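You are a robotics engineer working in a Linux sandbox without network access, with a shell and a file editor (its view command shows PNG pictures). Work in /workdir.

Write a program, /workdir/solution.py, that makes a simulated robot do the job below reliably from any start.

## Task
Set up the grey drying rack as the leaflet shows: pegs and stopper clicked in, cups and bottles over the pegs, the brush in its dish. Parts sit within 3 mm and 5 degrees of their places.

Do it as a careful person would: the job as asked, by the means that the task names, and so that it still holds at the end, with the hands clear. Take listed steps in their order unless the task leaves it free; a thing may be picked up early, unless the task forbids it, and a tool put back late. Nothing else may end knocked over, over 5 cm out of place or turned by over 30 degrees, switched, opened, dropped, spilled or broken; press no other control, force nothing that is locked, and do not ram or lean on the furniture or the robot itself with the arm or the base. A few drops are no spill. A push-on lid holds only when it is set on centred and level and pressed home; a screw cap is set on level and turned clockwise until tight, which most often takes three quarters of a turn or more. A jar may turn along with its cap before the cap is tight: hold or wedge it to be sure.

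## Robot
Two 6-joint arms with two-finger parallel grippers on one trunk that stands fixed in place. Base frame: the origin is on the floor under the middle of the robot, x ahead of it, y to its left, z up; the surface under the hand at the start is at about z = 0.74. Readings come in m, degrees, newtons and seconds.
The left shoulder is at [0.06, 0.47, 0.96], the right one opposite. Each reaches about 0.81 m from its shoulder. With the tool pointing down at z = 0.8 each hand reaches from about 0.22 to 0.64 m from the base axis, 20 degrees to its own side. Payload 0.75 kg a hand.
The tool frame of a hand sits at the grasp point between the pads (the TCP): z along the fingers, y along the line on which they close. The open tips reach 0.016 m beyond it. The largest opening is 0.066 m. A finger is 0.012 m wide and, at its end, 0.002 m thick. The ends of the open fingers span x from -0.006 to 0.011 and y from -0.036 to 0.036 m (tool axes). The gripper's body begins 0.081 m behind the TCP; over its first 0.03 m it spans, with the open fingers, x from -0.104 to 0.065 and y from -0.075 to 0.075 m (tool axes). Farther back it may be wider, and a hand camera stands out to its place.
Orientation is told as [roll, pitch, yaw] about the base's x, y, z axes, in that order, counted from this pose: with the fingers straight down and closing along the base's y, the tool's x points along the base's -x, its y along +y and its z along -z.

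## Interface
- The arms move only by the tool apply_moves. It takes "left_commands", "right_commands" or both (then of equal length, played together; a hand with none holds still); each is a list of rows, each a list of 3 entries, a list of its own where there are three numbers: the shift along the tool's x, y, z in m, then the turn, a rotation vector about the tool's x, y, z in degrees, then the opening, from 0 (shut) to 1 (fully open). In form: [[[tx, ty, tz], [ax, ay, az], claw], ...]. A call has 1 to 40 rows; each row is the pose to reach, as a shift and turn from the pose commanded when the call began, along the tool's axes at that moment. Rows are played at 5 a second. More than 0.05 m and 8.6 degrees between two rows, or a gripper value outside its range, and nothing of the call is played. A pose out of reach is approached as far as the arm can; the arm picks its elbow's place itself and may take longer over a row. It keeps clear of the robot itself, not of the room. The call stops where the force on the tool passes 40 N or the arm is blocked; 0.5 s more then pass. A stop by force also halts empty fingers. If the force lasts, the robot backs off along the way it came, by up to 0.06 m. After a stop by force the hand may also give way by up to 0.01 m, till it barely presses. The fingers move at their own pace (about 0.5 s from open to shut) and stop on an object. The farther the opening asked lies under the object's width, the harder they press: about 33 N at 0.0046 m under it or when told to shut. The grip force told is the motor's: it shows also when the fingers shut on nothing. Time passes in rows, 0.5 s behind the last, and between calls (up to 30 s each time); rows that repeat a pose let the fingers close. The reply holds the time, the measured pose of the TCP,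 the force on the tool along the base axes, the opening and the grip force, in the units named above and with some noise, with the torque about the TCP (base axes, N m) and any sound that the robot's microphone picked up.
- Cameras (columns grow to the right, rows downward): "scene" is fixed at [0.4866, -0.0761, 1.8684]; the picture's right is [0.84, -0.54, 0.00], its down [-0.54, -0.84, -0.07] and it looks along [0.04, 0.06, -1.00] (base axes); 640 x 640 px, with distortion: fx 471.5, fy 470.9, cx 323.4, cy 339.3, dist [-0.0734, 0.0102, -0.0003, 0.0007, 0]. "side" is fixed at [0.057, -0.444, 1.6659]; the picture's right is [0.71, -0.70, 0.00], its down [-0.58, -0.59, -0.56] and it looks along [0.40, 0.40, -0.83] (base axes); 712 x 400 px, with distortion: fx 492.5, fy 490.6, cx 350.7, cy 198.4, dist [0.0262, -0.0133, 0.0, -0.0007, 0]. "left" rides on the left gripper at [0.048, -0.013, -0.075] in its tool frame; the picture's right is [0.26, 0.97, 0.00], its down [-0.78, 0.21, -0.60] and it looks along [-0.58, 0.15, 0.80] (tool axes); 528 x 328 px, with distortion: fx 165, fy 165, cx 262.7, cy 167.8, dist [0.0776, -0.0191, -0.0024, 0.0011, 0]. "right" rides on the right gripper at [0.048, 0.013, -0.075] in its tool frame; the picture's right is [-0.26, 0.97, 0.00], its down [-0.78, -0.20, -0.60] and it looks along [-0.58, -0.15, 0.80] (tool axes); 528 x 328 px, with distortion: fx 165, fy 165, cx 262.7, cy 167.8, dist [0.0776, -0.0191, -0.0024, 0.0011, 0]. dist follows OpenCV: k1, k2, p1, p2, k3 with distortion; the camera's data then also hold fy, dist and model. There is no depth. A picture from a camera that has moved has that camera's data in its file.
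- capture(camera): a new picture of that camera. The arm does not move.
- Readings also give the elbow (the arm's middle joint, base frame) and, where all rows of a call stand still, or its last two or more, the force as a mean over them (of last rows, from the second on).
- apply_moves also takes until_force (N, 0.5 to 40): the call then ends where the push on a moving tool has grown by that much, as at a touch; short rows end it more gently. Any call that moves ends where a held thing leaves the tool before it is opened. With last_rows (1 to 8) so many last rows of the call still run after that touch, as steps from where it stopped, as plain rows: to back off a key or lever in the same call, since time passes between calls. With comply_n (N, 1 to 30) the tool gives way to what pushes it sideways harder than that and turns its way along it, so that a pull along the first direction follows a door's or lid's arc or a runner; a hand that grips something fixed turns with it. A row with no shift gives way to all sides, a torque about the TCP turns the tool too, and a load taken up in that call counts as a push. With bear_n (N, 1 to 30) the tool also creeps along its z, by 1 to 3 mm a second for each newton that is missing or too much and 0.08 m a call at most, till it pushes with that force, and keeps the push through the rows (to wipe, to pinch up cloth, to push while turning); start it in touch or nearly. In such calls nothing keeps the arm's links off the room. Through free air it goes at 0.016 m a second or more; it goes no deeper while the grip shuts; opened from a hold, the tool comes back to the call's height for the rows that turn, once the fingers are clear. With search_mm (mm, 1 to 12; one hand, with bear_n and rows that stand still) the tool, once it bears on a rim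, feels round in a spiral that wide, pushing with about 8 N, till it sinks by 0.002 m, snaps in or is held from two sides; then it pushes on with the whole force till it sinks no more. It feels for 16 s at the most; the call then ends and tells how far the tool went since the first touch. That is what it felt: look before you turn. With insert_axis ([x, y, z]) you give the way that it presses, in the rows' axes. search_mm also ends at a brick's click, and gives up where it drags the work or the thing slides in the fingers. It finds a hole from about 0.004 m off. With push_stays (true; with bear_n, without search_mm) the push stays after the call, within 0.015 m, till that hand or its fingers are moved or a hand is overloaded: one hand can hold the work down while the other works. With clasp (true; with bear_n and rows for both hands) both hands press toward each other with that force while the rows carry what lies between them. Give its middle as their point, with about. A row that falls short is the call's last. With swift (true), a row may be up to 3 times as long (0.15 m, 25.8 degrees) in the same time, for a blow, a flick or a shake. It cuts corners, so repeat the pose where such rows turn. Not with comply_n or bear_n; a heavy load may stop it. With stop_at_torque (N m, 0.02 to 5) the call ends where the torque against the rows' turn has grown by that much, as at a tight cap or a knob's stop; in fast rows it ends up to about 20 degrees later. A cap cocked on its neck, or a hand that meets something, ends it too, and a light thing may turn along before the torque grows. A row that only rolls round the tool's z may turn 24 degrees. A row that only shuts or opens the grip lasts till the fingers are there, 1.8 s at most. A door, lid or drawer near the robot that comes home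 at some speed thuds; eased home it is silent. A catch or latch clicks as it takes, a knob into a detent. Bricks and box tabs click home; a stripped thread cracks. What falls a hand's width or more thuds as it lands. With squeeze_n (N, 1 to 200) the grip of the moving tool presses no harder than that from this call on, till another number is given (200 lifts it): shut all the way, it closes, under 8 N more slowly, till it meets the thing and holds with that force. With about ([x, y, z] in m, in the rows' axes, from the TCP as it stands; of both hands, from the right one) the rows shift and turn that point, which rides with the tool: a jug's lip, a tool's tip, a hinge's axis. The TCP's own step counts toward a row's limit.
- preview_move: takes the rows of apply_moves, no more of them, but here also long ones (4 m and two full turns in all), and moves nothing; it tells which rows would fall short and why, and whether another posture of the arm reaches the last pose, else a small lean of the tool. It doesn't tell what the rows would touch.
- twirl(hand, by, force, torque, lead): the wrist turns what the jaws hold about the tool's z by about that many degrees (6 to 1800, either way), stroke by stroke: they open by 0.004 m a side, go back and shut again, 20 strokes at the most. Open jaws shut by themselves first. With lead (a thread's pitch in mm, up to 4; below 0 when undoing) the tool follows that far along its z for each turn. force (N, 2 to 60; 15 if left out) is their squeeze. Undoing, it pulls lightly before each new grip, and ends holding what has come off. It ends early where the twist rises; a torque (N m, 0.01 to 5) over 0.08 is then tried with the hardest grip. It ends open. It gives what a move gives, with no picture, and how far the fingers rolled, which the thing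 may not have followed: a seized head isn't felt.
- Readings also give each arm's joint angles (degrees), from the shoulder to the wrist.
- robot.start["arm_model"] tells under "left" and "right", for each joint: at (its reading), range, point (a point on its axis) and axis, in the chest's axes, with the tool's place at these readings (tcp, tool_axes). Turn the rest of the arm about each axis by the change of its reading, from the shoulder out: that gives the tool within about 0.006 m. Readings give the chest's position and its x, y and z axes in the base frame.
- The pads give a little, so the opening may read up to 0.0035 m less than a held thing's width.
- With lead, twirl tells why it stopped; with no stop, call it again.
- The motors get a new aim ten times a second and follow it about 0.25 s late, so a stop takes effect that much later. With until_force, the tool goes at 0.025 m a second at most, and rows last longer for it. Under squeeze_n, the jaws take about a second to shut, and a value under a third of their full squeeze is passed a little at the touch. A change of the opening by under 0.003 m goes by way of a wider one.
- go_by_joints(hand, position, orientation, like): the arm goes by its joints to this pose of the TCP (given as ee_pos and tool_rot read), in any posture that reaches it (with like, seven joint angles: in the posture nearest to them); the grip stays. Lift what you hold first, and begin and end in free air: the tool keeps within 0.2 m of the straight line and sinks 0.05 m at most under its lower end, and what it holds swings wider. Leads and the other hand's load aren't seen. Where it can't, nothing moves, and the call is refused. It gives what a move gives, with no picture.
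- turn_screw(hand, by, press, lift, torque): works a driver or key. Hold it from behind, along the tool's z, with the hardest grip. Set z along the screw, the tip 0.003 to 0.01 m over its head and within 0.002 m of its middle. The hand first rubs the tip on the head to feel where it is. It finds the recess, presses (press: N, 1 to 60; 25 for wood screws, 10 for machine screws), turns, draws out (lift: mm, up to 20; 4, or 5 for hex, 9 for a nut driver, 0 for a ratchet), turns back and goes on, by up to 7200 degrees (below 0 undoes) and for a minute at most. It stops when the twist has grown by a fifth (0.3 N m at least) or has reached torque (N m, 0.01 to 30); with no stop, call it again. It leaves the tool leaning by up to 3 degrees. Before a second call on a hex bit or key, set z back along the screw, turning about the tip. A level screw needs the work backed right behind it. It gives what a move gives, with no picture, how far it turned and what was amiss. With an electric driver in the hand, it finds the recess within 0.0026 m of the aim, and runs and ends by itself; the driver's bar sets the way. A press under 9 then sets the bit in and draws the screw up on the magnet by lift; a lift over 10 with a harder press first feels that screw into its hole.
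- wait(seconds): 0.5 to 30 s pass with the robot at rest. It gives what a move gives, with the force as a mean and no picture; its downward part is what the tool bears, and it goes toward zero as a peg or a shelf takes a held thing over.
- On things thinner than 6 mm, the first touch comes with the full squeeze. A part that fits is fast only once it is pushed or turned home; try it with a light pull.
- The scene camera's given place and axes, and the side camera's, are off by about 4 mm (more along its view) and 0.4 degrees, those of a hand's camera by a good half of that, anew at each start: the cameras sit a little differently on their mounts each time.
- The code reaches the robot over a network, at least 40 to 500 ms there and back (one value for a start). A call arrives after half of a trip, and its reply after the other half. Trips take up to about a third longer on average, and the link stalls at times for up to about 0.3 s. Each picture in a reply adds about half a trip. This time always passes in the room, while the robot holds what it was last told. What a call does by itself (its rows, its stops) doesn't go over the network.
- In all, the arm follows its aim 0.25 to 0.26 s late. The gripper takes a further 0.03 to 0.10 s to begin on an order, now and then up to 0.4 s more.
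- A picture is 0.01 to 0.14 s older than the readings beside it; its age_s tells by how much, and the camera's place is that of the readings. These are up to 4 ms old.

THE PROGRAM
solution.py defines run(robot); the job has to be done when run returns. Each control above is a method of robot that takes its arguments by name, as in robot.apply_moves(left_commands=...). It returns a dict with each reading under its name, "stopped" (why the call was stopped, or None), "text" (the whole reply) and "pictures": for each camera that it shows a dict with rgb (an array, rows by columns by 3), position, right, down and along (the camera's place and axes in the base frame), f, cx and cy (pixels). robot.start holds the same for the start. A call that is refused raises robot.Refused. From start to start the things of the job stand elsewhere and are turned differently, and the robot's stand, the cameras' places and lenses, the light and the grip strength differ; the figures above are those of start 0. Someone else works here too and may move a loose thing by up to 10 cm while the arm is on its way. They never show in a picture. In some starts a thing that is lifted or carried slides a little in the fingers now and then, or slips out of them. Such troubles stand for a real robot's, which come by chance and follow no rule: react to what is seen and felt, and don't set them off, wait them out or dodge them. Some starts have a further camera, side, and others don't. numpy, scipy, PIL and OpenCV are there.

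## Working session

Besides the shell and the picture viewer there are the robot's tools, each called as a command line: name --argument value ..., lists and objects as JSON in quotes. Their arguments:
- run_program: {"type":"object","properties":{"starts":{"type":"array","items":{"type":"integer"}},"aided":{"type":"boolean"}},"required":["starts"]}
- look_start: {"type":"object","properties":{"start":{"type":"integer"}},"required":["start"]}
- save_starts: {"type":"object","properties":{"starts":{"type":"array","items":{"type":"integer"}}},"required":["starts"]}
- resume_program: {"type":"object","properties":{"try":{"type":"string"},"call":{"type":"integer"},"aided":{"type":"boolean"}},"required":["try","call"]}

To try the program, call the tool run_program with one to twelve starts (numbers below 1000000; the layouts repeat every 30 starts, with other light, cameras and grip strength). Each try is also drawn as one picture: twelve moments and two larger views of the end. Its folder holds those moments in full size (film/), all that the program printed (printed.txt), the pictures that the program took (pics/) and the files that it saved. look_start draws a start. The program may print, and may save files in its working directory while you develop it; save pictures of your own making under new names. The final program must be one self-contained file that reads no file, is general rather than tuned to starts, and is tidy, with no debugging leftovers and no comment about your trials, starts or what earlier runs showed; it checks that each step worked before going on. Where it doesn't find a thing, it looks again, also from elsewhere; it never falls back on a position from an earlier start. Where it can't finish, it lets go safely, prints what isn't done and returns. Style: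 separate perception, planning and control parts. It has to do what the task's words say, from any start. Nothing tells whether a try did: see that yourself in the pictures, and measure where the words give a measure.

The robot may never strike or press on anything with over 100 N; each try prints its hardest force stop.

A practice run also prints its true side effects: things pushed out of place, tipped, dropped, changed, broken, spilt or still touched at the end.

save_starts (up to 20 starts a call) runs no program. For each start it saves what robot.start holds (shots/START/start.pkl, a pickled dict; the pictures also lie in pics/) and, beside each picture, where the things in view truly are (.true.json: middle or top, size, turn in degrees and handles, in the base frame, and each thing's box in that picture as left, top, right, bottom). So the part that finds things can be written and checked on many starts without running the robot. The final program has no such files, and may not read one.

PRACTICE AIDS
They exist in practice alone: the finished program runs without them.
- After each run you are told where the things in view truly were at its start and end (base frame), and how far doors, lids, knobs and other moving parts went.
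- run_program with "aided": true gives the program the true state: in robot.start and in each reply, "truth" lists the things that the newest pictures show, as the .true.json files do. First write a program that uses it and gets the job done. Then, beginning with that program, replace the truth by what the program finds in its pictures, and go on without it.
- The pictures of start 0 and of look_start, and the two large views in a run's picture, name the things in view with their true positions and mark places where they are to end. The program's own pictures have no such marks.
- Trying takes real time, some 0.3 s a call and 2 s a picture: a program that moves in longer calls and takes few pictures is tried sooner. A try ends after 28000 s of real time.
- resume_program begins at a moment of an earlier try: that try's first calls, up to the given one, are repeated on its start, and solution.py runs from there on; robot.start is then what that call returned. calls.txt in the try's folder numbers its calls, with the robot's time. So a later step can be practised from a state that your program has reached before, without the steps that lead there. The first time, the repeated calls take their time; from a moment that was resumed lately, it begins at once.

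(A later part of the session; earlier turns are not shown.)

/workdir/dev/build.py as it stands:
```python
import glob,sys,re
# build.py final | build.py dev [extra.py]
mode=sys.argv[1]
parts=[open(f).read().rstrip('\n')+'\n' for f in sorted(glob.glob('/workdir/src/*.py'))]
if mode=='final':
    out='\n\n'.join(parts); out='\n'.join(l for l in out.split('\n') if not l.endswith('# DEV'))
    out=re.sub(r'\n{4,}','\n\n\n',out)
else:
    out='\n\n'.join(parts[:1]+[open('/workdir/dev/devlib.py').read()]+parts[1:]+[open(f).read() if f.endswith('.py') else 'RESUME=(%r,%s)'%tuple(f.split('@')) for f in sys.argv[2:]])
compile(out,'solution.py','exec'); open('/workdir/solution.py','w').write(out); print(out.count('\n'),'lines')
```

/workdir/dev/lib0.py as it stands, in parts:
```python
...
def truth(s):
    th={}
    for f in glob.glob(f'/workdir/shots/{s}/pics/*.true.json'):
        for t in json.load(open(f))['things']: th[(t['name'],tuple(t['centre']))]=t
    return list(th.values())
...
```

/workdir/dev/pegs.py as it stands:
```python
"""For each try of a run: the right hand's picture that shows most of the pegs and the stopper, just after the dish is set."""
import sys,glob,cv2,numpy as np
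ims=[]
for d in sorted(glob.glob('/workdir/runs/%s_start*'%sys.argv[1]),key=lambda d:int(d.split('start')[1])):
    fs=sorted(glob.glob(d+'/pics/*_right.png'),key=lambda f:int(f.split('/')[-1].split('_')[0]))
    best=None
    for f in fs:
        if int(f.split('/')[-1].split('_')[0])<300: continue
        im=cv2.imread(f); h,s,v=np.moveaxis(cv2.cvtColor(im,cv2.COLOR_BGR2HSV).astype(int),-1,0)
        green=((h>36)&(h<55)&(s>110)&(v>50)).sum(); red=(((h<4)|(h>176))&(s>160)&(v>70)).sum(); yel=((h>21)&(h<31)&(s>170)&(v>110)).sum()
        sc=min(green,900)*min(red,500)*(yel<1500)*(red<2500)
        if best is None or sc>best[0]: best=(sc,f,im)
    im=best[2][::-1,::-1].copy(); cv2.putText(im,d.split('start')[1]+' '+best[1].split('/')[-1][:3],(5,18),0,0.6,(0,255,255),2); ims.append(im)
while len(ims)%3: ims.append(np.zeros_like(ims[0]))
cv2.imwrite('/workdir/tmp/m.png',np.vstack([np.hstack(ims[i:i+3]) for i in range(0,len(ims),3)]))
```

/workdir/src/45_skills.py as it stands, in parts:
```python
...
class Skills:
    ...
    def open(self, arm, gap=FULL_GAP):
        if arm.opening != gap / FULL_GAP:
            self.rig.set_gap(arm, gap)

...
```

run_program --starts '[442,443,444,445,446,447,448,449,450,451,452,453]' --aided true

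```text
start 442: the program ran to its end; ended at 1119 s after 646 calls; force stops 0; side effects: none; picture: runs/034_start442/film.png
truly, at the start (base frame, m): grey drying rack middle [0.557, 0.013, 0.753], turned -95.0 degrees; yellow espresso cup middle [0.431, -0.356, 0.772], turned -93.0 degrees; blue espresso cup middle [0.426, -0.439, 0.772], turned -93.0 degrees; orange espresso cup middle [0.435, -0.273, 0.772], turned -93.0 degrees; orange espresso cup middle [0.521, -0.278, 0.772], turned -93.0 degrees; yellow espresso cup middle [0.517, -0.361, 0.772], turned -93.0 degrees; blue espresso cup middle [0.512, -0.443, 0.772], turned -93.0 degrees; pink drinking bottle middle [0.635, -0.427, 0.814], turned -93.0 degrees; purple drinking bottle middle [0.642, -0.308, 0.814], turned -93.0 degrees; white brush dish middle [0.588, 0.28, 0.756], turned -91.0 degrees; round pot brush middle [0.585, 0.425, 0.777], turned -91.0 degrees; short white peg middle [0.436, 0.435, 0.766], turned -91.0 degrees; short white peg middle [0.434, 0.357, 0.766], turned -91.0 degrees; short white peg middle [0.433, 0.279, 0.766], turned -91.0 degrees; short white peg middle [0.508, 0.434, 0.766], turned -91.0 degrees; short white peg middle [0.506, 0.356, 0.766], turned -91.0 degrees
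truly, at the end (base frame, m): grey drying rack middle [0.381, -0.005, 0.753], turned -86.0 degrees; yellow espresso cup middle [0.371, 0.115, 0.782], turned -82.0 degrees; blue espresso cup middle [0.376, 0.033, 0.782], turned -41.0 degrees; orange espresso cup middle [0.382, -0.048, 0.782], turned -69.0 degrees; orange espresso cup middle [0.289, 0.108, 0.782], turned -78.0 degrees; yellow espresso cup middle [0.294, 0.028, 0.782], turned -72.0 degrees; blue espresso cup middle [0.298, -0.055, 0.782], turned -39.0 degrees; pink drinking bottle middle [0.455, 0.113, 0.824], turned -13.0 degrees; purple drinking bottle middle [0.461, 0.014, 0.824], turned -58.0 degrees; white brush dish middle [0.464, -0.115, 0.766], turned -162.0 degrees; round pot brush middle [0.464, -0.116, 0.791], turned -173.0 degrees; short white peg middle [0.376, 0.032, 0.776], turned -140.0 degrees; short white peg middle [0.381, -0.049, 0.777], turned -117.0 degrees; short white peg middle [0.289, 0.109, 0.776], turned -143.0 degrees; short white peg middle [0.371, 0.114, 0.776], turned -122.0 degrees; short white peg middle [0.294, 0.028, 0.777], turned -90.0 degrees

start 443: the program ran to its end; ended at 925 s after 551 calls; force stops 0; side effects: none; picture: runs/034_start443/film.png
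truly, at the start (base frame, m): grey drying rack middle [0.513, 0.02, 0.753], turned -93.0 degrees; yellow espresso cup middle [0.428, -0.329, 0.772], turned -84.0 degrees; blue espresso cup middle [0.436, -0.411, 0.772], turned -84.0 degrees; orange espresso cup middle [0.419, -0.246, 0.772], turned -84.0 degrees; orange espresso cup middle [0.505, -0.238, 0.772], turned -84.0 degrees; yellow espresso cup middle [0.513, -0.32, 0.772], turned -84.0 degrees; blue espresso cup middle [0.521, -0.403, 0.772], turned -84.0 degrees; pink drinking bottle middle [0.64, -0.368, 0.814], turned -84.0 degrees; purple drinking bottle middle [0.629, -0.249, 0.814], turned -84.0 degrees; white brush dish middle [0.61, 0.307, 0.756], turned -89.0 degrees; round pot brush middle [0.603, 0.451, 0.777], turned -89.0 degrees; short white peg middle [0.453, 0.457, 0.766], turned -89.0 degrees; short white peg middle [0.454, 0.379, 0.766], turned -89.0 degrees; short white peg middle [0.455, 0.301, 0.766], turned -89.0 degrees; short white peg middle [0.525, 0.458, 0.766], turned -89.0 degrees; short white peg middle [0.526, 0.38, 0.766], turned -89.0 degrees
truly, at the end (base frame, m): grey drying rack middle [0.377, 0.002, 0.753], turned -86.0 degrees; yellow espresso cup middle [0.367, 0.121, 0.782], turned -88.0 degrees; blue espresso cup middle [0.373, 0.04, 0.782], turned -34.0 degrees; orange espresso cup middle [0.378, -0.042, 0.782], turned -63.0 degrees; orange espresso cup middle [0.286, 0.116, 0.782], turned -73.0 degrees; yellow espresso cup middle [0.291, 0.034, 0.782], turned -67.0 degrees; blue espresso cup middle [0.295, -0.047, 0.782], turned -32.0 degrees; pink drinking bottle middle [0.452, 0.121, 0.824], turned -53.0 degrees; purple drinking bottle middle [0.457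, 0.022, 0.824], turned -55.0 degrees; white brush dish middle [0.459, -0.109, 0.766], turned -156.0 degrees; round pot brush middle [0.459, -0.108, 0.791], turned -171.0 degrees; short white peg middle [0.378, -0.042, 0.776], turned -146.0 degrees; short white peg middle [0.296, -0.047, 0.776], turned -141.0 degrees; short white peg middle [0.373, 0.04, 0.776], turned -133.0 degrees; short white peg middle [0.291, 0.035, 0.776], turned -150.0 degrees; short white peg middle [0.368, 0.122, 0.776], turned -129.0 degrees

start 444: the program ran to its end; ended at 962 s after 588 calls; force stops 0; side effects: none; picture: runs/034_start444/film.png
truly, at the start (base frame, m): grey drying rack middle [0.522, 0.021, 0.753], turned -92.0 degrees; yellow espresso cup middle [0.428, -0.343, 0.772], turned -95.0 degrees; blue espresso cup middle [0.42, -0.426, 0.772], turned -95.0 degrees; orange espresso cup middle [0.435, -0.26, 0.772], turned -95.0 degrees; orange espresso cup middle [0.521, -0.268, 0.772], turned -95.0 degrees; yellow espresso cup middle [0.513, -0.351, 0.772], turned -95.0 degrees; blue espresso cup middle [0.506, -0.433, 0.772], turned -95.0 degrees; pink drinking bottle middle [0.63, -0.421, 0.814], turned -95.0 degrees; purple drinking bottle middle [0.64, -0.302, 0.814], turned -95.0 degrees; white brush dish middle [0.59, 0.257, 0.756], turned -90.0 degrees; round pot brush middle [0.585, 0.402, 0.777], turned -90.0 degrees; short white peg middle [0.435, 0.41, 0.766], turned -90.0 degrees; short white peg middle [0.435, 0.332, 0.766], turned -90.0 degrees; short white peg middle [0.435, 0.254, 0.766], turned -90.0 degrees; short white peg middle [0.507, 0.41, 0.766], turned -90.0 degrees; short white peg middle [0.507, 0.332, 0.766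], turned -90.0 degrees
truly, at the end (base frame, m): grey drying rack middle [0.397, 0.004, 0.753], turned -85.0 degrees; yellow espresso cup middle [0.385, 0.123, 0.782], turned -83.0 degrees; blue espresso cup middle [0.392, 0.041, 0.782], turned -45.0 degrees; orange espresso cup middle [0.398, -0.04, 0.782], turned -73.0 degrees; orange espresso cup middle [0.302, 0.117, 0.782], turned -81.0 degrees; yellow espresso cup middle [0.308, 0.035, 0.782], turned -76.0 degrees; blue espresso cup middle [0.316, -0.046, 0.782], turned -41.0 degrees; pink drinking bottle middle [0.47, 0.125, 0.824], turned -74.0 degrees; purple drinking bottle middle [0.477, 0.025, 0.824], turned -61.0 degrees; white brush dish middle [0.48, -0.105, 0.766], turned -155.0 degrees; round pot brush middle [0.479, -0.106, 0.791], turned -167.0 degrees; short white peg middle [0.398, -0.04, 0.776], turned -138.0 degrees; short white peg middle [0.316, -0.047, 0.776], turned -134.0 degrees; short white peg middle [0.392, 0.042, 0.776], turned -109.0 degrees; short white peg middle [0.31, 0.036, 0.777], turned -143.0 degrees; short white peg middle [0.385, 0.123, 0.776], turned -124.0 degrees

start 445: the program ran to its end; ended at 1202 s after 614 calls; force stops 0; side effects: none; picture: runs/034_start445/film.png
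truly, at the start (base frame, m): grey drying rack middle [0.568, 0.017, 0.753], turned -88.0 degrees; yellow espresso cup middle [0.433, -0.315, 0.772], turned -88.0 degrees; blue espresso cup middle [0.436, -0.398, 0.772], turned -88.0 degrees; orange espresso cup middle [0.431, -0.232, 0.772], turned -88.0 degrees; orange espresso cup middle [0.517, -0.23, 0.772], turned -88.0 degrees; yellow espresso cup middle [0.519, -0.313, 0.772], turned -88.0 degrees; blue espresso cup middle [0.521, -0.396, 0.772], turned -88.0 degrees; pink drinking bottle middle [0.643, -0.369, 0.814], turned -88.0 degrees; purple drinking bottle middle [0.64, -0.249, 0.814], turned -88.0 degrees; white brush dish middle [0.59, 0.296, 0.756], turned -96.0 degrees; round pot brush middle [0.599, 0.44, 0.777], turned -96.0 degrees; short white peg middle [0.451, 0.463, 0.766], turned -96.0 degrees; short white peg middle [0.443, 0.386, 0.766], turned -96.0 degrees; short white peg middle [0.435, 0.308, 0.766], turned -96.0 degrees; short white peg middle [0.522, 0.456, 0.766], turned -96.0 degrees; short white peg middle [0.515, 0.379, 0.766], turned -96.0 degrees
truly, at the end (base frame, m): grey drying rack middle [0.379, 0.004, 0.753], turned -86.0 degrees; yellow espresso cup middle [0.37, 0.123, 0.782], turned -78.0 degrees; blue espresso cup middle [0.374, 0.042, 0.782], turned -40.0 degrees; orange espresso cup middle [0.38, -0.041, 0.782], turned -67.0 degrees; orange espresso cup middle [0.287, 0.118, 0.782], turned -77.0 degrees; yellow espresso cup middle [0.293, 0.037, 0.782], turned -71.0 degrees; blue espresso cup middle [0.297, -0.046, 0.782], turned -37.0 degrees; pink drinking bottle middle [0.454, 0.123, 0.824], turned -27.0 degrees; purple drinking bottle middle [0.46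, 0.023, 0.824], turned -58.0 degrees; white brush dish middle [0.461, -0.107, 0.766], turned -156.0 degrees; round pot brush middle [0.462, -0.106, 0.791], turned -173.0 degrees; short white peg middle [0.374, 0.042, 0.776], turned -149.0 degrees; short white peg middle [0.298, -0.045, 0.776], turned -149.0 degrees; short white peg middle [0.379, -0.04, 0.777], turned -131.0 degrees; short white peg middle [0.287, 0.118, 0.776], turned -147.0 degrees; short white peg middle [0.369, 0.123, 0.776], turned -130.0 degrees

start 446: the program ran to its end; ended at 1029 s after 614 calls; force stops 0; side effects: none; picture: runs/034_start446/film.png
truly, at the start (base frame, m): grey drying rack middle [0.525, 0.024, 0.753], turned -90.0 degrees; yellow espresso cup middle [0.419, -0.33, 0.772], turned -94.0 degrees; blue espresso cup middle [0.414, -0.413, 0.772], turned -94.0 degrees; orange espresso cup middle [0.424, -0.248, 0.772], turned -94.0 degrees; orange espresso cup middle [0.51, -0.253, 0.772], turned -94.0 degrees; yellow espresso cup middle [0.505, -0.336, 0.772], turned -94.0 degrees; blue espresso cup middle [0.5, -0.419, 0.772], turned -94.0 degrees; pink drinking bottle middle [0.623, -0.403, 0.814], turned -94.0 degrees; purple drinking bottle middle [0.63, -0.284, 0.814], turned -94.0 degrees; white brush dish middle [0.634, 0.298, 0.756], turned -88.0 degrees; round pot brush middle [0.623, 0.443, 0.777], turned -88.0 degrees; short white peg middle [0.473, 0.445, 0.766], turned -88.0 degrees; short white peg middle [0.476, 0.367, 0.766], turned -88.0 degrees; short white peg middle [0.479, 0.289, 0.766], turned -88.0 degrees; short white peg middle [0.545, 0.448, 0.766], turned -88.0 degrees; short white peg middle [0.548, 0.37, 0.766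], turned -88.0 degrees
truly, at the end (base frame, m): grey drying rack middle [0.384, 0.001, 0.753], turned -87.0 degrees; yellow espresso cup middle [0.376, 0.12, 0.782], turned -82.0 degrees; blue espresso cup middle [0.38, 0.038, 0.782], turned -44.0 degrees; orange espresso cup middle [0.385, -0.044, 0.782], turned -71.0 degrees; orange espresso cup middle [0.292, 0.115, 0.782], turned -66.0 degrees; yellow espresso cup middle [0.298, 0.034, 0.782], turned -79.0 degrees; blue espresso cup middle [0.302, -0.048, 0.782], turned -40.0 degrees; pink drinking bottle middle [0.459, 0.119, 0.824], turned -74.0 degrees; purple drinking bottle middle [0.464, 0.02, 0.824], turned -61.0 degrees; white brush dish middle [0.466, -0.11, 0.766], turned -154.0 degrees; round pot brush middle [0.466, -0.11, 0.791], turned -169.0 degrees; short white peg middle [0.385, -0.043, 0.776], turned -142.0 degrees; short white peg middle [0.303, -0.048, 0.776], turned -138.0 degrees; short white peg middle [0.38, 0.039, 0.776], turned -107.0 degrees; short white peg middle [0.298, 0.034, 0.777], turned -146.0 degrees; short white peg middle [0.375, 0.121, 0.776], turned -125.0 degrees

start 447: the program ran to its end; ended at 949 s after 569 calls; force stops 0; side effects: none; picture: runs/034_start447/film.png
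truly, at the start (base frame, m): grey drying rack middle [0.563, 0.016, 0.753], turned -92.0 degrees; yellow espresso cup middle [0.424, -0.341, 0.772], turned -87.0 degrees; blue espresso cup middle [0.428, -0.423, 0.772], turned -87.0 degrees; orange espresso cup middle [0.419, -0.258, 0.772], turned -87.0 degrees; orange espresso cup middle [0.505, -0.253, 0.772], turned -87.0 degrees; yellow espresso cup middle [0.51, -0.336, 0.772], turned -87.0 degrees; blue espresso cup middle [0.514, -0.419, 0.772], turned -87.0 degrees; pink drinking bottle middle [0.635, -0.39, 0.814], turned -87.0 degrees; purple drinking bottle middle [0.628, -0.27, 0.814], turned -87.0 degrees; white brush dish middle [0.59, 0.257, 0.756], turned -90.0 degrees; round pot brush middle [0.585, 0.402, 0.777], turned -90.0 degrees; short white peg middle [0.435, 0.41, 0.766], turned -90.0 degrees; short white peg middle [0.435, 0.332, 0.766], turned -90.0 degrees; short white peg middle [0.435, 0.254, 0.766], turned -90.0 degrees; short white peg middle [0.507, 0.41, 0.766], turned -90.0 degrees; short white peg middle [0.507, 0.332, 0.766], turned -90.0 degrees
truly, at the end (base frame, m): grey drying rack middle [0.374, -0.003, 0.753], turned -86.0 degrees; yellow espresso cup middle [0.363, 0.117, 0.782], turned -89.0 degrees; blue espresso cup middle [0.369, 0.036, 0.782], turned -36.0 degrees; orange espresso cup middle [0.376, -0.047, 0.782], turned -65.0 degrees; orange espresso cup middle [0.282, 0.112, 0.782], turned -92.0 degrees; yellow espresso cup middle [0.288, 0.031, 0.782], turned -60.0 degrees; blue espresso cup middle [0.293, -0.052, 0.782], turned -37.0 degrees; pink drinking bottle middle [0.448, 0.118, 0.824], turned -54.0 degrees; purple drinking bottle middle [0.454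, 0.018, 0.824], turned -56.0 degrees; white brush dish middle [0.457, -0.112, 0.766], turned -158.0 degrees; round pot brush middle [0.457, -0.113, 0.791], turned -172.0 degrees; short white peg middle [0.375, -0.046, 0.776], turned -138.0 degrees; short white peg middle [0.294, -0.052, 0.776], turned -136.0 degrees; short white peg middle [0.37, 0.035, 0.776], turned -120.0 degrees; short white peg middle [0.287, 0.03, 0.777], turned -146.0 degrees; short white peg middle [0.364, 0.117, 0.776], turned -121.0 degrees
Trying again, because the right arm has stopped (stopped in row 9 (right hand): the held thing left the tool; the commanded pose is now the measured one).

start 448: the program ran to its end; ended at 1016 s after 585 calls; force stops 0; side effects: none; picture: runs/034_start448/film.png
truly, at the start (base frame, m): grey drying rack middle [0.578, 0.005, 0.753], turned -90.0 degrees; yellow espresso cup middle [0.43, -0.307, 0.772], turned -91.0 degrees; blue espresso cup middle [0.429, -0.39, 0.772], turned -91.0 degrees; orange espresso cup middle [0.431, -0.224, 0.772], turned -91.0 degrees; orange espresso cup middle [0.517, -0.225, 0.772], turned -91.0 degrees; yellow espresso cup middle [0.516, -0.308, 0.772], turned -91.0 degrees; blue espresso cup middle [0.515, -0.391, 0.772], turned -91.0 degrees; pink drinking bottle middle [0.637, -0.37, 0.814], turned -91.0 degrees; purple drinking bottle middle [0.639, -0.25, 0.814], turned -91.0 degrees; white brush dish middle [0.59, 0.257, 0.756], turned -90.0 degrees; round pot brush middle [0.585, 0.402, 0.777], turned -90.0 degrees; short white peg middle [0.435, 0.41, 0.766], turned -90.0 degrees; short white peg middle [0.435, 0.332, 0.766], turned -90.0 degrees; short white peg middle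 [0.435, 0.254, 0.766], turned -90.0 degrees; short white peg middle [0.507, 0.41, 0.766], turned -90.0 degrees; short white peg middle [0.507, 0.332, 0.766], turned -90.0 degrees
truly, at the end (base frame, m): grey drying rack middle [0.402, 0.01, 0.753], turned -86.0 degrees; yellow espresso cup middle [0.391, 0.131, 0.782], turned -83.0 degrees; blue espresso cup middle [0.397, 0.05, 0.782], turned -46.0 degrees; orange espresso cup middle [0.403, -0.033, 0.782], turned -72.0 degrees; orange espresso cup middle [0.31, 0.125, 0.782], turned -81.0 degrees; yellow espresso cup middle [0.315, 0.043, 0.782], turned -76.0 degrees; blue espresso cup middle [0.321, -0.039, 0.782], turned -41.0 degrees; pink drinking bottle middle [0.475, 0.13, 0.824], turned -15.0 degrees; purple drinking bottle middle [0.482, 0.031, 0.824], turned -61.0 degrees; white brush dish middle [0.485, -0.099, 0.766], turned -153.0 degrees; round pot brush middle [0.485, -0.1, 0.791], turned -166.0 degrees; short white peg middle [0.397, 0.048, 0.776], turned -132.0 degrees; short white peg middle [0.321, -0.039, 0.776], turned -132.0 degrees; short white peg middle [0.403, -0.034, 0.776], turned -116.0 degrees; short white peg middle [0.309, 0.124, 0.776], turned -136.0 degrees; short white peg middle [0.315, 0.042, 0.776], turned -132.0 degrees

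start 449: the program ran to its end; ended at 993 s after 600 calls; force stops 0; side effects: none; picture: runs/034_start449/film.png
truly, at the start (base frame, m): grey drying rack middle [0.529, 0.01, 0.753], turned -85.0 degrees; yellow espresso cup middle [0.44, -0.325, 0.772], turned -92.0 degrees; blue espresso cup middle [0.437, -0.408, 0.772], turned -92.0 degrees; orange espresso cup middle [0.443, -0.242, 0.772], turned -92.0 degrees; orange espresso cup middle [0.529, -0.245, 0.772], turned -92.0 degrees; yellow espresso cup middle [0.526, -0.328, 0.772], turned -92.0 degrees; blue espresso cup middle [0.523, -0.411, 0.772], turned -92.0 degrees; pink drinking bottle middle [0.646, -0.392, 0.814], turned -92.0 degrees; purple drinking bottle middle [0.65, -0.272, 0.814], turned -92.0 degrees; white brush dish middle [0.583, 0.274, 0.756], turned -93.0 degrees; round pot brush middle [0.584, 0.419, 0.777], turned -93.0 degrees; short white peg middle [0.435, 0.433, 0.766], turned -93.0 degrees; short white peg middle [0.431, 0.356, 0.766], turned -93.0 degrees; short white peg middle [0.428, 0.278, 0.766], turned -93.0 degrees; short white peg middle [0.507, 0.43, 0.766], turned -93.0 degrees; short white peg middle [0.503, 0.352, 0.766], turned -93.0 degrees
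truly, at the end (base frame, m): grey drying rack middle [0.389, 0.005, 0.753], turned -86.0 degrees; yellow espresso cup middle [0.379, 0.125, 0.782], turned -81.0 degrees; blue espresso cup middle [0.384, 0.044, 0.782], turned -44.0 degrees; orange espresso cup middle [0.39, -0.039, 0.782], turned -70.0 degrees; orange espresso cup middle [0.295, 0.118, 0.782], turned -79.0 degrees; yellow espresso cup middle [0.301, 0.037, 0.782], turned -74.0 degrees; blue espresso cup middle [0.308, -0.045, 0.782], turned -40.0 degrees; pink drinking bottle middle [0.463, 0.125, 0.824], turned -74.0 degrees; purple drinking bottle middle [0.469, 0.026, 0.824], turned -60.0 degrees; white brush dish middle [0.472, -0.104, 0.766], turned -159.0 degrees; round pot brush middle [0.472, -0.104, 0.791], turned -173.0 degrees; short white peg middle [0.384, 0.043, 0.776], turned -135.0 degrees; short white peg middle [0.308, -0.045, 0.776], turned -139.0 degrees; short white peg middle [0.39, -0.039, 0.776], turned -117.0 degrees; short white peg middle [0.296, 0.119, 0.776], turned -142.0 degrees; short white peg middle [0.378, 0.125, 0.776], turned -117.0 degrees

start 450: the program ran to its end; ended at 1282 s after 617 calls; force stops 0; side effects: none; picture: runs/034_start450/film.png
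truly, at the start (base frame, m): grey drying rack middle [0.534, 0.021, 0.753], turned -90.0 degrees; yellow espresso cup middle [0.463, -0.351, 0.772], turned -88.0 degrees; blue espresso cup middle [0.467, -0.434, 0.772], turned -88.0 degrees; orange espresso cup middle [0.46, -0.268, 0.772], turned -88.0 degrees; orange espresso cup middle [0.546, -0.265, 0.772], turned -88.0 degrees; yellow espresso cup middle [0.549, -0.348, 0.772], turned -88.0 degrees; blue espresso cup middle [0.553, -0.431, 0.772], turned -88.0 degrees; pink drinking bottle middle [0.674, -0.403, 0.814], turned -88.0 degrees; purple drinking bottle middle [0.669, -0.283, 0.814], turned -88.0 degrees; white brush dish middle [0.588, 0.264, 0.756], turned -92.0 degrees; round pot brush middle [0.588, 0.409, 0.777], turned -92.0 degrees; short white peg middle [0.438, 0.422, 0.766], turned -92.0 degrees; short white peg middle [0.436, 0.344, 0.766], turned -92.0 degrees; short white peg middle [0.433, 0.266, 0.766], turned -92.0 degrees; short white peg middle [0.51, 0.42, 0.766], turned -92.0 degrees; short white peg middle [0.508, 0.342, 0.766], turned -92.0 degrees
truly, at the end (base frame, m): grey drying rack middle [0.383, 0.005, 0.753], turned -86.0 degrees; yellow espresso cup middle [0.371, 0.124, 0.782], turned -87.0 degrees; blue espresso cup middle [0.377, 0.041, 0.782], turned -34.0 degrees; orange espresso cup middle [0.383, -0.04, 0.782], turned -61.0 degrees; orange espresso cup middle [0.289, 0.116, 0.782], turned -72.0 degrees; yellow espresso cup middle [0.295, 0.035, 0.782], turned -7.0 degrees; blue espresso cup middle [0.301, -0.046, 0.782], turned -32.0 degrees; pink drinking bottle middle [0.456, 0.125, 0.824], turned -22.0 degrees; purple drinking bottle middle [0.463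, 0.025, 0.824], turned -54.0 degrees; white brush dish middle [0.466, -0.105, 0.766], turned -156.0 degrees; round pot brush middle [0.467, -0.105, 0.791], turned -171.0 degrees; short white peg middle [0.378, 0.042, 0.776], turned -138.0 degrees; short white peg middle [0.302, -0.045, 0.777], turned -138.0 degrees; short white peg middle [0.384, -0.039, 0.776], turned -121.0 degrees; short white peg middle [0.29, 0.118, 0.776], turned -143.0 degrees; short white peg middle [0.371, 0.124, 0.776], turned -123.0 degrees

start 451: the program ran to its end; ended at 1042 s after 584 calls; force stops 0; side effects: none; picture: runs/034_start451/film.png
truly, at the start (base frame, m): grey drying rack middle [0.555, 0.016, 0.753], turned -94.0 degrees; yellow espresso cup middle [0.46, -0.353, 0.772], turned -91.0 degrees; blue espresso cup middle [0.458, -0.436, 0.772], turned -91.0 degrees; orange espresso cup middle [0.462, -0.27, 0.772], turned -91.0 degrees; orange espresso cup middle [0.548, -0.272, 0.772], turned -91.0 degrees; yellow espresso cup middle [0.546, -0.355, 0.772], turned -91.0 degrees; blue espresso cup middle [0.544, -0.438, 0.772], turned -91.0 degrees; pink drinking bottle middle [0.667, -0.417, 0.814], turned -91.0 degrees; purple drinking bottle middle [0.669, -0.297, 0.814], turned -91.0 degrees; white brush dish middle [0.64, 0.301, 0.756], turned -88.0 degrees; round pot brush middle [0.63, 0.446, 0.777], turned -88.0 degrees; short white peg middle [0.48, 0.449, 0.766], turned -88.0 degrees; short white peg middle [0.483, 0.371, 0.766], turned -88.0 degrees; short white peg middle [0.485, 0.293, 0.766], turned -88.0 degrees; short white peg middle [0.552, 0.451, 0.766], turned -88.0 degrees; short white peg middle [0.555, 0.373,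 0.766], turned -88.0 degrees
truly, at the end (base frame, m): grey drying rack middle [0.388, 0.008, 0.753], turned -86.0 degrees; yellow espresso cup middle [0.378, 0.128, 0.782], turned -90.0 degrees; blue espresso cup middle [0.383, 0.046, 0.782], turned -38.0 degrees; orange espresso cup middle [0.389, -0.036, 0.782], turned -64.0 degrees; orange espresso cup middle [0.297, 0.122, 0.782], turned -75.0 degrees; yellow espresso cup middle [0.302, 0.04, 0.782], turned -70.0 degrees; blue espresso cup middle [0.306, -0.042, 0.782], turned -35.0 degrees; pink drinking bottle middle [0.462, 0.128, 0.824], turned -24.0 degrees; purple drinking bottle middle [0.47, 0.028, 0.824], turned -56.0 degrees; white brush dish middle [0.47, -0.102, 0.766], turned -157.0 degrees; round pot brush middle [0.472, -0.102, 0.791], turned -171.0 degrees; short white peg middle [0.389, -0.036, 0.776], turned -143.0 degrees; short white peg middle [0.308, -0.041, 0.777], turned -141.0 degrees; short white peg middle [0.384, 0.046, 0.776], turned -124.0 degrees; short white peg middle [0.302, 0.041, 0.776], turned -146.0 degrees; short white peg middle [0.379, 0.128, 0.776], turned -131.0 degrees

start 452: the program ran to its end; ended at 1088 s after 657 calls; force stops 0; side effects: none; picture: runs/034_start452/film.png
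truly, at the start (base frame, m): grey drying rack middle [0.531, 0.006, 0.753], turned -91.0 degrees; yellow espresso cup middle [0.42, -0.316, 0.772], turned -87.0 degrees; blue espresso cup middle [0.425, -0.399, 0.772], turned -87.0 degrees; orange espresso cup middle [0.415, -0.233, 0.772], turned -87.0 degrees; orange espresso cup middle [0.501, -0.228, 0.772], turned -87.0 degrees; yellow espresso cup middle [0.506, -0.311, 0.772], turned -87.0 degrees; blue espresso cup middle [0.511, -0.394, 0.772], turned -87.0 degrees; pink drinking bottle middle [0.631, -0.364, 0.814], turned -87.0 degrees; purple drinking bottle middle [0.624, -0.244, 0.814], turned -87.0 degrees; white brush dish middle [0.593, 0.257, 0.756], turned -86.0 degrees; round pot brush middle [0.578, 0.401, 0.777], turned -86.0 degrees; short white peg middle [0.427, 0.398, 0.766], turned -86.0 degrees; short white peg middle [0.433, 0.32, 0.766], turned -86.0 degrees; short white peg middle [0.439, 0.242, 0.766], turned -86.0 degrees; short white peg middle [0.499, 0.403, 0.766], turned -86.0 degrees; short white peg middle [0.505, 0.325, 0.766], turned -86.0 degrees
truly, at the end (base frame, m): grey drying rack middle [0.377, 0.001, 0.753], turned -86.0 degrees; yellow espresso cup middle [0.367, 0.12, 0.782], turned -93.0 degrees; blue espresso cup middle [0.373, 0.039, 0.782], turned -40.0 degrees; orange espresso cup middle [0.378, -0.045, 0.782], turned -67.0 degrees; orange espresso cup middle [0.284, 0.115, 0.782], turned -77.0 degrees; yellow espresso cup middle [0.291, 0.032, 0.782], turned 124.0 degrees; blue espresso cup middle [0.296, -0.05, 0.782], turned -36.0 degrees; pink drinking bottle middle [0.453, 0.121, 0.824], turned -26.0 degrees; purple drinking bottle middle [0.458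, 0.021, 0.824], turned -58.0 degrees; white brush dish middle [0.459, -0.109, 0.766], turned -151.0 degrees; round pot brush middle [0.459, -0.11, 0.791], turned -165.0 degrees; short white peg middle [0.378, -0.043, 0.776], turned -135.0 degrees; short white peg middle [0.296, -0.049, 0.776], turned -127.0 degrees; short white peg middle [0.373, 0.039, 0.777], turned -108.0 degrees; short white peg middle [0.291, 0.033, 0.777], turned -140.0 degrees; short white peg middle [0.367, 0.12, 0.776], turned -101.0 degrees
Trying again, because the right arm has stopped (stopped in row 11 (right hand): the held thing left the tool; the commanded pose is now the measured one).
Trying again, because the yellow cup has swivelled in the fingers.

start 453: the program ran to its end; ended at 1144 s after 592 calls; force stops 0; side effects: none; picture: runs/034_start453/film.png
truly, at the start (base frame, m): grey drying rack middle [0.533, 0.004, 0.753], turned -88.0 degrees; yellow espresso cup middle [0.421, -0.313, 0.772], turned -92.0 degrees; blue espresso cup middle [0.418, -0.395, 0.772], turned -92.0 degrees; orange espresso cup middle [0.424, -0.23, 0.772], turned -92.0 degrees; orange espresso cup middle [0.51, -0.233, 0.772], turned -92.0 degrees; yellow espresso cup middle [0.507, -0.316, 0.772], turned -92.0 degrees; blue espresso cup middle [0.503, -0.399, 0.772], turned -92.0 degrees; pink drinking bottle middle [0.626, -0.381, 0.814], turned -92.0 degrees; purple drinking bottle middle [0.631, -0.261, 0.814], turned -92.0 degrees; white brush dish middle [0.612, 0.301, 0.756], turned -93.0 degrees; round pot brush middle [0.614, 0.446, 0.777], turned -93.0 degrees; short white peg middle [0.465, 0.461, 0.766], turned -93.0 degrees; short white peg middle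 [0.461, 0.384, 0.766], turned -93.0 degrees; short white peg middle [0.457, 0.306, 0.766], turned -93.0 degrees; short white peg middle [0.537, 0.458, 0.766], turned -93.0 degrees; short white peg middle [0.533, 0.38, 0.766], turned -93.0 degrees
truly, at the end (base frame, m): grey drying rack middle [0.393, 0.01, 0.753], turned -86.0 degrees; yellow espresso cup middle [0.382, 0.129, 0.782], turned -84.0 degrees; blue espresso cup middle [0.388, 0.048, 0.782], turned -46.0 degrees; orange espresso cup middle [0.394, -0.032, 0.782], turned -73.0 degrees; orange espresso cup middle [0.301, 0.125, 0.782], turned -82.0 degrees; yellow espresso cup middle [0.308, 0.043, 0.782], turned -80.0 degrees; blue espresso cup middle [0.312, -0.039, 0.782], turned -42.0 degrees; pink drinking bottle middle [0.466, 0.13, 0.824], turned -15.0 degrees; purple drinking bottle middle [0.473, 0.03, 0.824], turned -62.0 degrees; white brush dish middle [0.476, -0.099, 0.766], turned -161.0 degrees; round pot brush middle [0.477, -0.099, 0.791], turned -176.0 degrees; short white peg middle [0.389, 0.048, 0.776], turned -143.0 degrees; short white peg middle [0.312, -0.039, 0.776], turned -146.0 degrees; short white peg middle [0.394, -0.034, 0.776], turned -126.0 degrees; short white peg middle [0.301, 0.125, 0.776], turned -143.0 degrees; short white peg middle [0.383, 0.13, 0.776], turned -127.0 degrees
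Trying again, because the right arm has stopped (stopped in row 26 (right hand): the held thing left the tool; the commanded pose is now the measured one).
```

```bash
cd /workdir && for d in runs/034_*; do echo $d; grep "TRUTH checked" $d/log.txt | cut -c1-420; grep "TROUBLE\|CHECK CLICK" $d/log.txt | cut -c1-170; done; python - <<'E'
import glob,re,numpy as np
A=[]
for f in glob.glob('/workdir/runs/034_*/log.txt'):
    for l in open(f):
        if ' arrived ' in l:
            v=[float(x) for x in re.findall(r'\[([^\]]*)\]',l)[0].split()]
            A.append(v+['loaded' in l])
A=np.array(A); print(len(A)); 
for k in (0,1):
    B=A[A[:,3]==k]; print(k,np.percentile(B[:,2],[0,1,5,50,95,100]),np.percentile(np.hypot(B[:,0],B[:,1]),[50,95,99,100]))
E
```

```text
runs/034_start442
 646 1118.5 TRUTH checked rack [381.2  -5.3] 3.5 | yel[0.1 0.7] blu[0.1 0.5] ora[1.2 1.3] ora[-0.2 -1.3] yel[-0.   0.5] blu[-1.  -0.6] pin[-0.2 -1.4] pur[-0.2 -0.6] whi[2.  0.5] rou[ 2.  -0.5]
runs/034_start443
 551  924.9 TRUTH checked rack [378.    2.2] 3.4 | yel[-0.9 -0.7] blu[0.3 0.1] ora[ 0.3 -0.1] ora[-0.  -0.8] yel[ 0. -1.] blu[-0.8 -0.1] pin[-0.  -0.8] pur[-1.   0.1] whi[ 0.2 -0.8] rou[0.2 0.2]
runs/034_start444
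 588  962.1 TRUTH checked rack [397.5   4. ] 4.4 | yel[-0.3 -0.4] blu[ 0.4 -0.7] ora[0.1 0.1] ora[-1.5  0. ] yel[-1.8 -0.2] blu[-0.1  0.4] pin[0.6 0. ] pur[-0.1 -0.2] whi[-0.1 -0.1] rou[-1.2 -1. ]
runs/034_start445
 614 1201.3 TRUTH checked rack [379.5   4. ] 3.6 | yel[ 1.1 -0.6] blu[-0.   0.3] ora[ 0.7 -0.9] ora[-0.  -0.3] yel[0.8 0.5] blu[-0.5 -0.6] pin[ 1.  -0.9] pur[ 0.6 -1.1] whi[ 0.3 -0.9] rou[1.4 0. ]
runs/034_start446
 614 1029.0 TRUTH checked rack [385.    1.2] 3.4 | yel[ 1.1 -0.8] blu[ 0.2 -0.9] ora[ 0.3 -1.1] ora[-1.  -0.8] yel[0.1 0. ] blu[-0.8 -0.1] pin[-0.1 -1.8] pur[-1.  -0.9] whi[ 0.2 -0.8] rou[ 0.2 -0.8]
runs/034_start447
 569  948.5 TRUTH checked rack [375.   -2.4] 3.9 | yel[-0.9 -0. ] blu[-0.4  0.8] ora[ 1.  -0.5] ora[-0.   0.5] yel[0.5 1.2] blu[-0.1  0.1] pin[-0.   0.2] pur[-0.8  0.1] whi[0.4 0.2] rou[ 0.4 -0.8]
 460  735.0 TROUBLE the right arm has stopped (stopped in row 9 (right hand): the held thing left the tool; the commanded pose is now the measured one)
runs/034_start448
 585 1015.7 TRUTH checked rack [402.5  10.3] 4.1 | yel[0.1 1.2] blu[0.3 2. ] ora[0.4 0.8] ora[0.9 1. ] yel[0.  0.8] blu[0.2 0.6] pin[-0.2 -0.8] pur[-0.2  0. ] whi[0.5 0.1] rou[ 0.5 -0.9]
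runs/034_start449
 600  992.9 TRUTH checked rack [389.5   5.2] 4.1 | yel[1.1 0.2] blu[0.3 1.1] ora[ 0.3 -0.2] ora[-1.2 -0.7] yel[-1.   0.1] blu[ 0.  -0.2] pin[ 0.9 -0.8] pur[-0.2 -0. ] whi[0.4 0.1] rou[0.4 0.1]
runs/034_start450
 617 1280.8 TRUTH checked rack [383.5   4.8] 4.3 | yel[-0.5 -0.2] blu[-0.7 -1.4] ora[-0.8 -0.7] ora[-0.9 -2.1] yel[-0.9 -1.3] blu[-1.  -0.5] pin[ 0.4 -0.6] pur[-0.2 -0.8] whi[ 0.1 -0.7] rou[ 1.1 -0.8]
runs/034_start451
 584 1041.9 TRUTH checked rack [389.2   8.2] 3.6 | yel[-0.8  0.2] blu[-0.9  0.1] ora[ 0.  -0.1] ora[ 0.  -0.7] yel[-0.1 -0.9] blu[-1.2 -0.9] pin[-0.9  0. ] pur[ 0.8 -0.3] whi[-0.2 -0. ] rou[ 1.8 -0.2]
runs/034_start452
 657 1088.3 TRUTH checked rack [378.    0.9] 3.8 | yel[-0.  -0.4] blu[0.6 0.4] ora[-0.  -1.8] ora[-1.2  0.1] yel[ 0.3 -1.1] blu[-0.2 -1.3] pin[ 1.9 -0.1] pur[ 0.2 -0.2] whi[-0.5 -0. ] rou[-0.5 -1. ]
 444  708.1 TROUBLE the right arm has stopped (stopped in row 11 (right hand): the held thing left the tool; the commanded pose is now the measured one)
 483  772.5 TROUBLE the yellow cup has swivelled in the fingers
runs/034_start453
 592 1143.2 TRUTH checked rack [393.8  10.3] 3.7 | yel[-1.1 -0.8] blu[-0.4 -0. ] ora[0.5 1.8] ora[-0.2  0.4] yel[1.5 0.1] blu[0.2 0. ] pin[-1.3 -0.2] pur[-0.7 -0.5] whi[1.  0.6] rou[2.  0.6]
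 479  885.3 TROUBLE the right arm has stopped (stopped in row 26 (right hand): the held thing left the tool; the commanded pose is now the measured one)
1151
0 [-5.8   -3.516 -1.5    2.9    6.045  8.5  ] [1.6140005  3.6619415  4.3891358  5.66127194]
1 [-6.    -4.866 -1.6    2.8    4.8    6.   ] [1.70880075 3.72423623 4.24598851 5.09901951]
```

```bash
cd /workdir && python - <<'E'
import json,glob
for d in sorted(glob.glob('runs/034_*')):
    ev={}
    for l in open(d+'/truth.jsonl'):
        n,t=json.loads(l)
        for x in t:
            if x['tilt']>=4 and x['foot_top_z'][0]<0.757 and 'leaflet' not in x['name']:
                ev.setdefault(x['name'],[]).append((n,x['tilt']))
    print(d,{k:(v[0],v[-1],len(v)) for k,v in ev.items()})
E
python dev/pegs.py 034; python dev/build.py final && python dev/names.py; rm -rf tmp/src_034; cp -r src tmp/src_034; cp solution.py tmp/solution_034.py
```

```text
runs/034_start442 {}
runs/034_start443 {}
runs/034_start444 {}
runs/034_start445 {}
runs/034_start446 {}
runs/034_start447 {}
runs/034_start448 {}
runs/034_start449 {}
runs/034_start450 {}
runs/034_start451 {}
runs/034_start452 {'yellow espresso cup': ((447, 93), (511, 21), 20)}
runs/034_start453 {}
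2289 lines
long lines []
```

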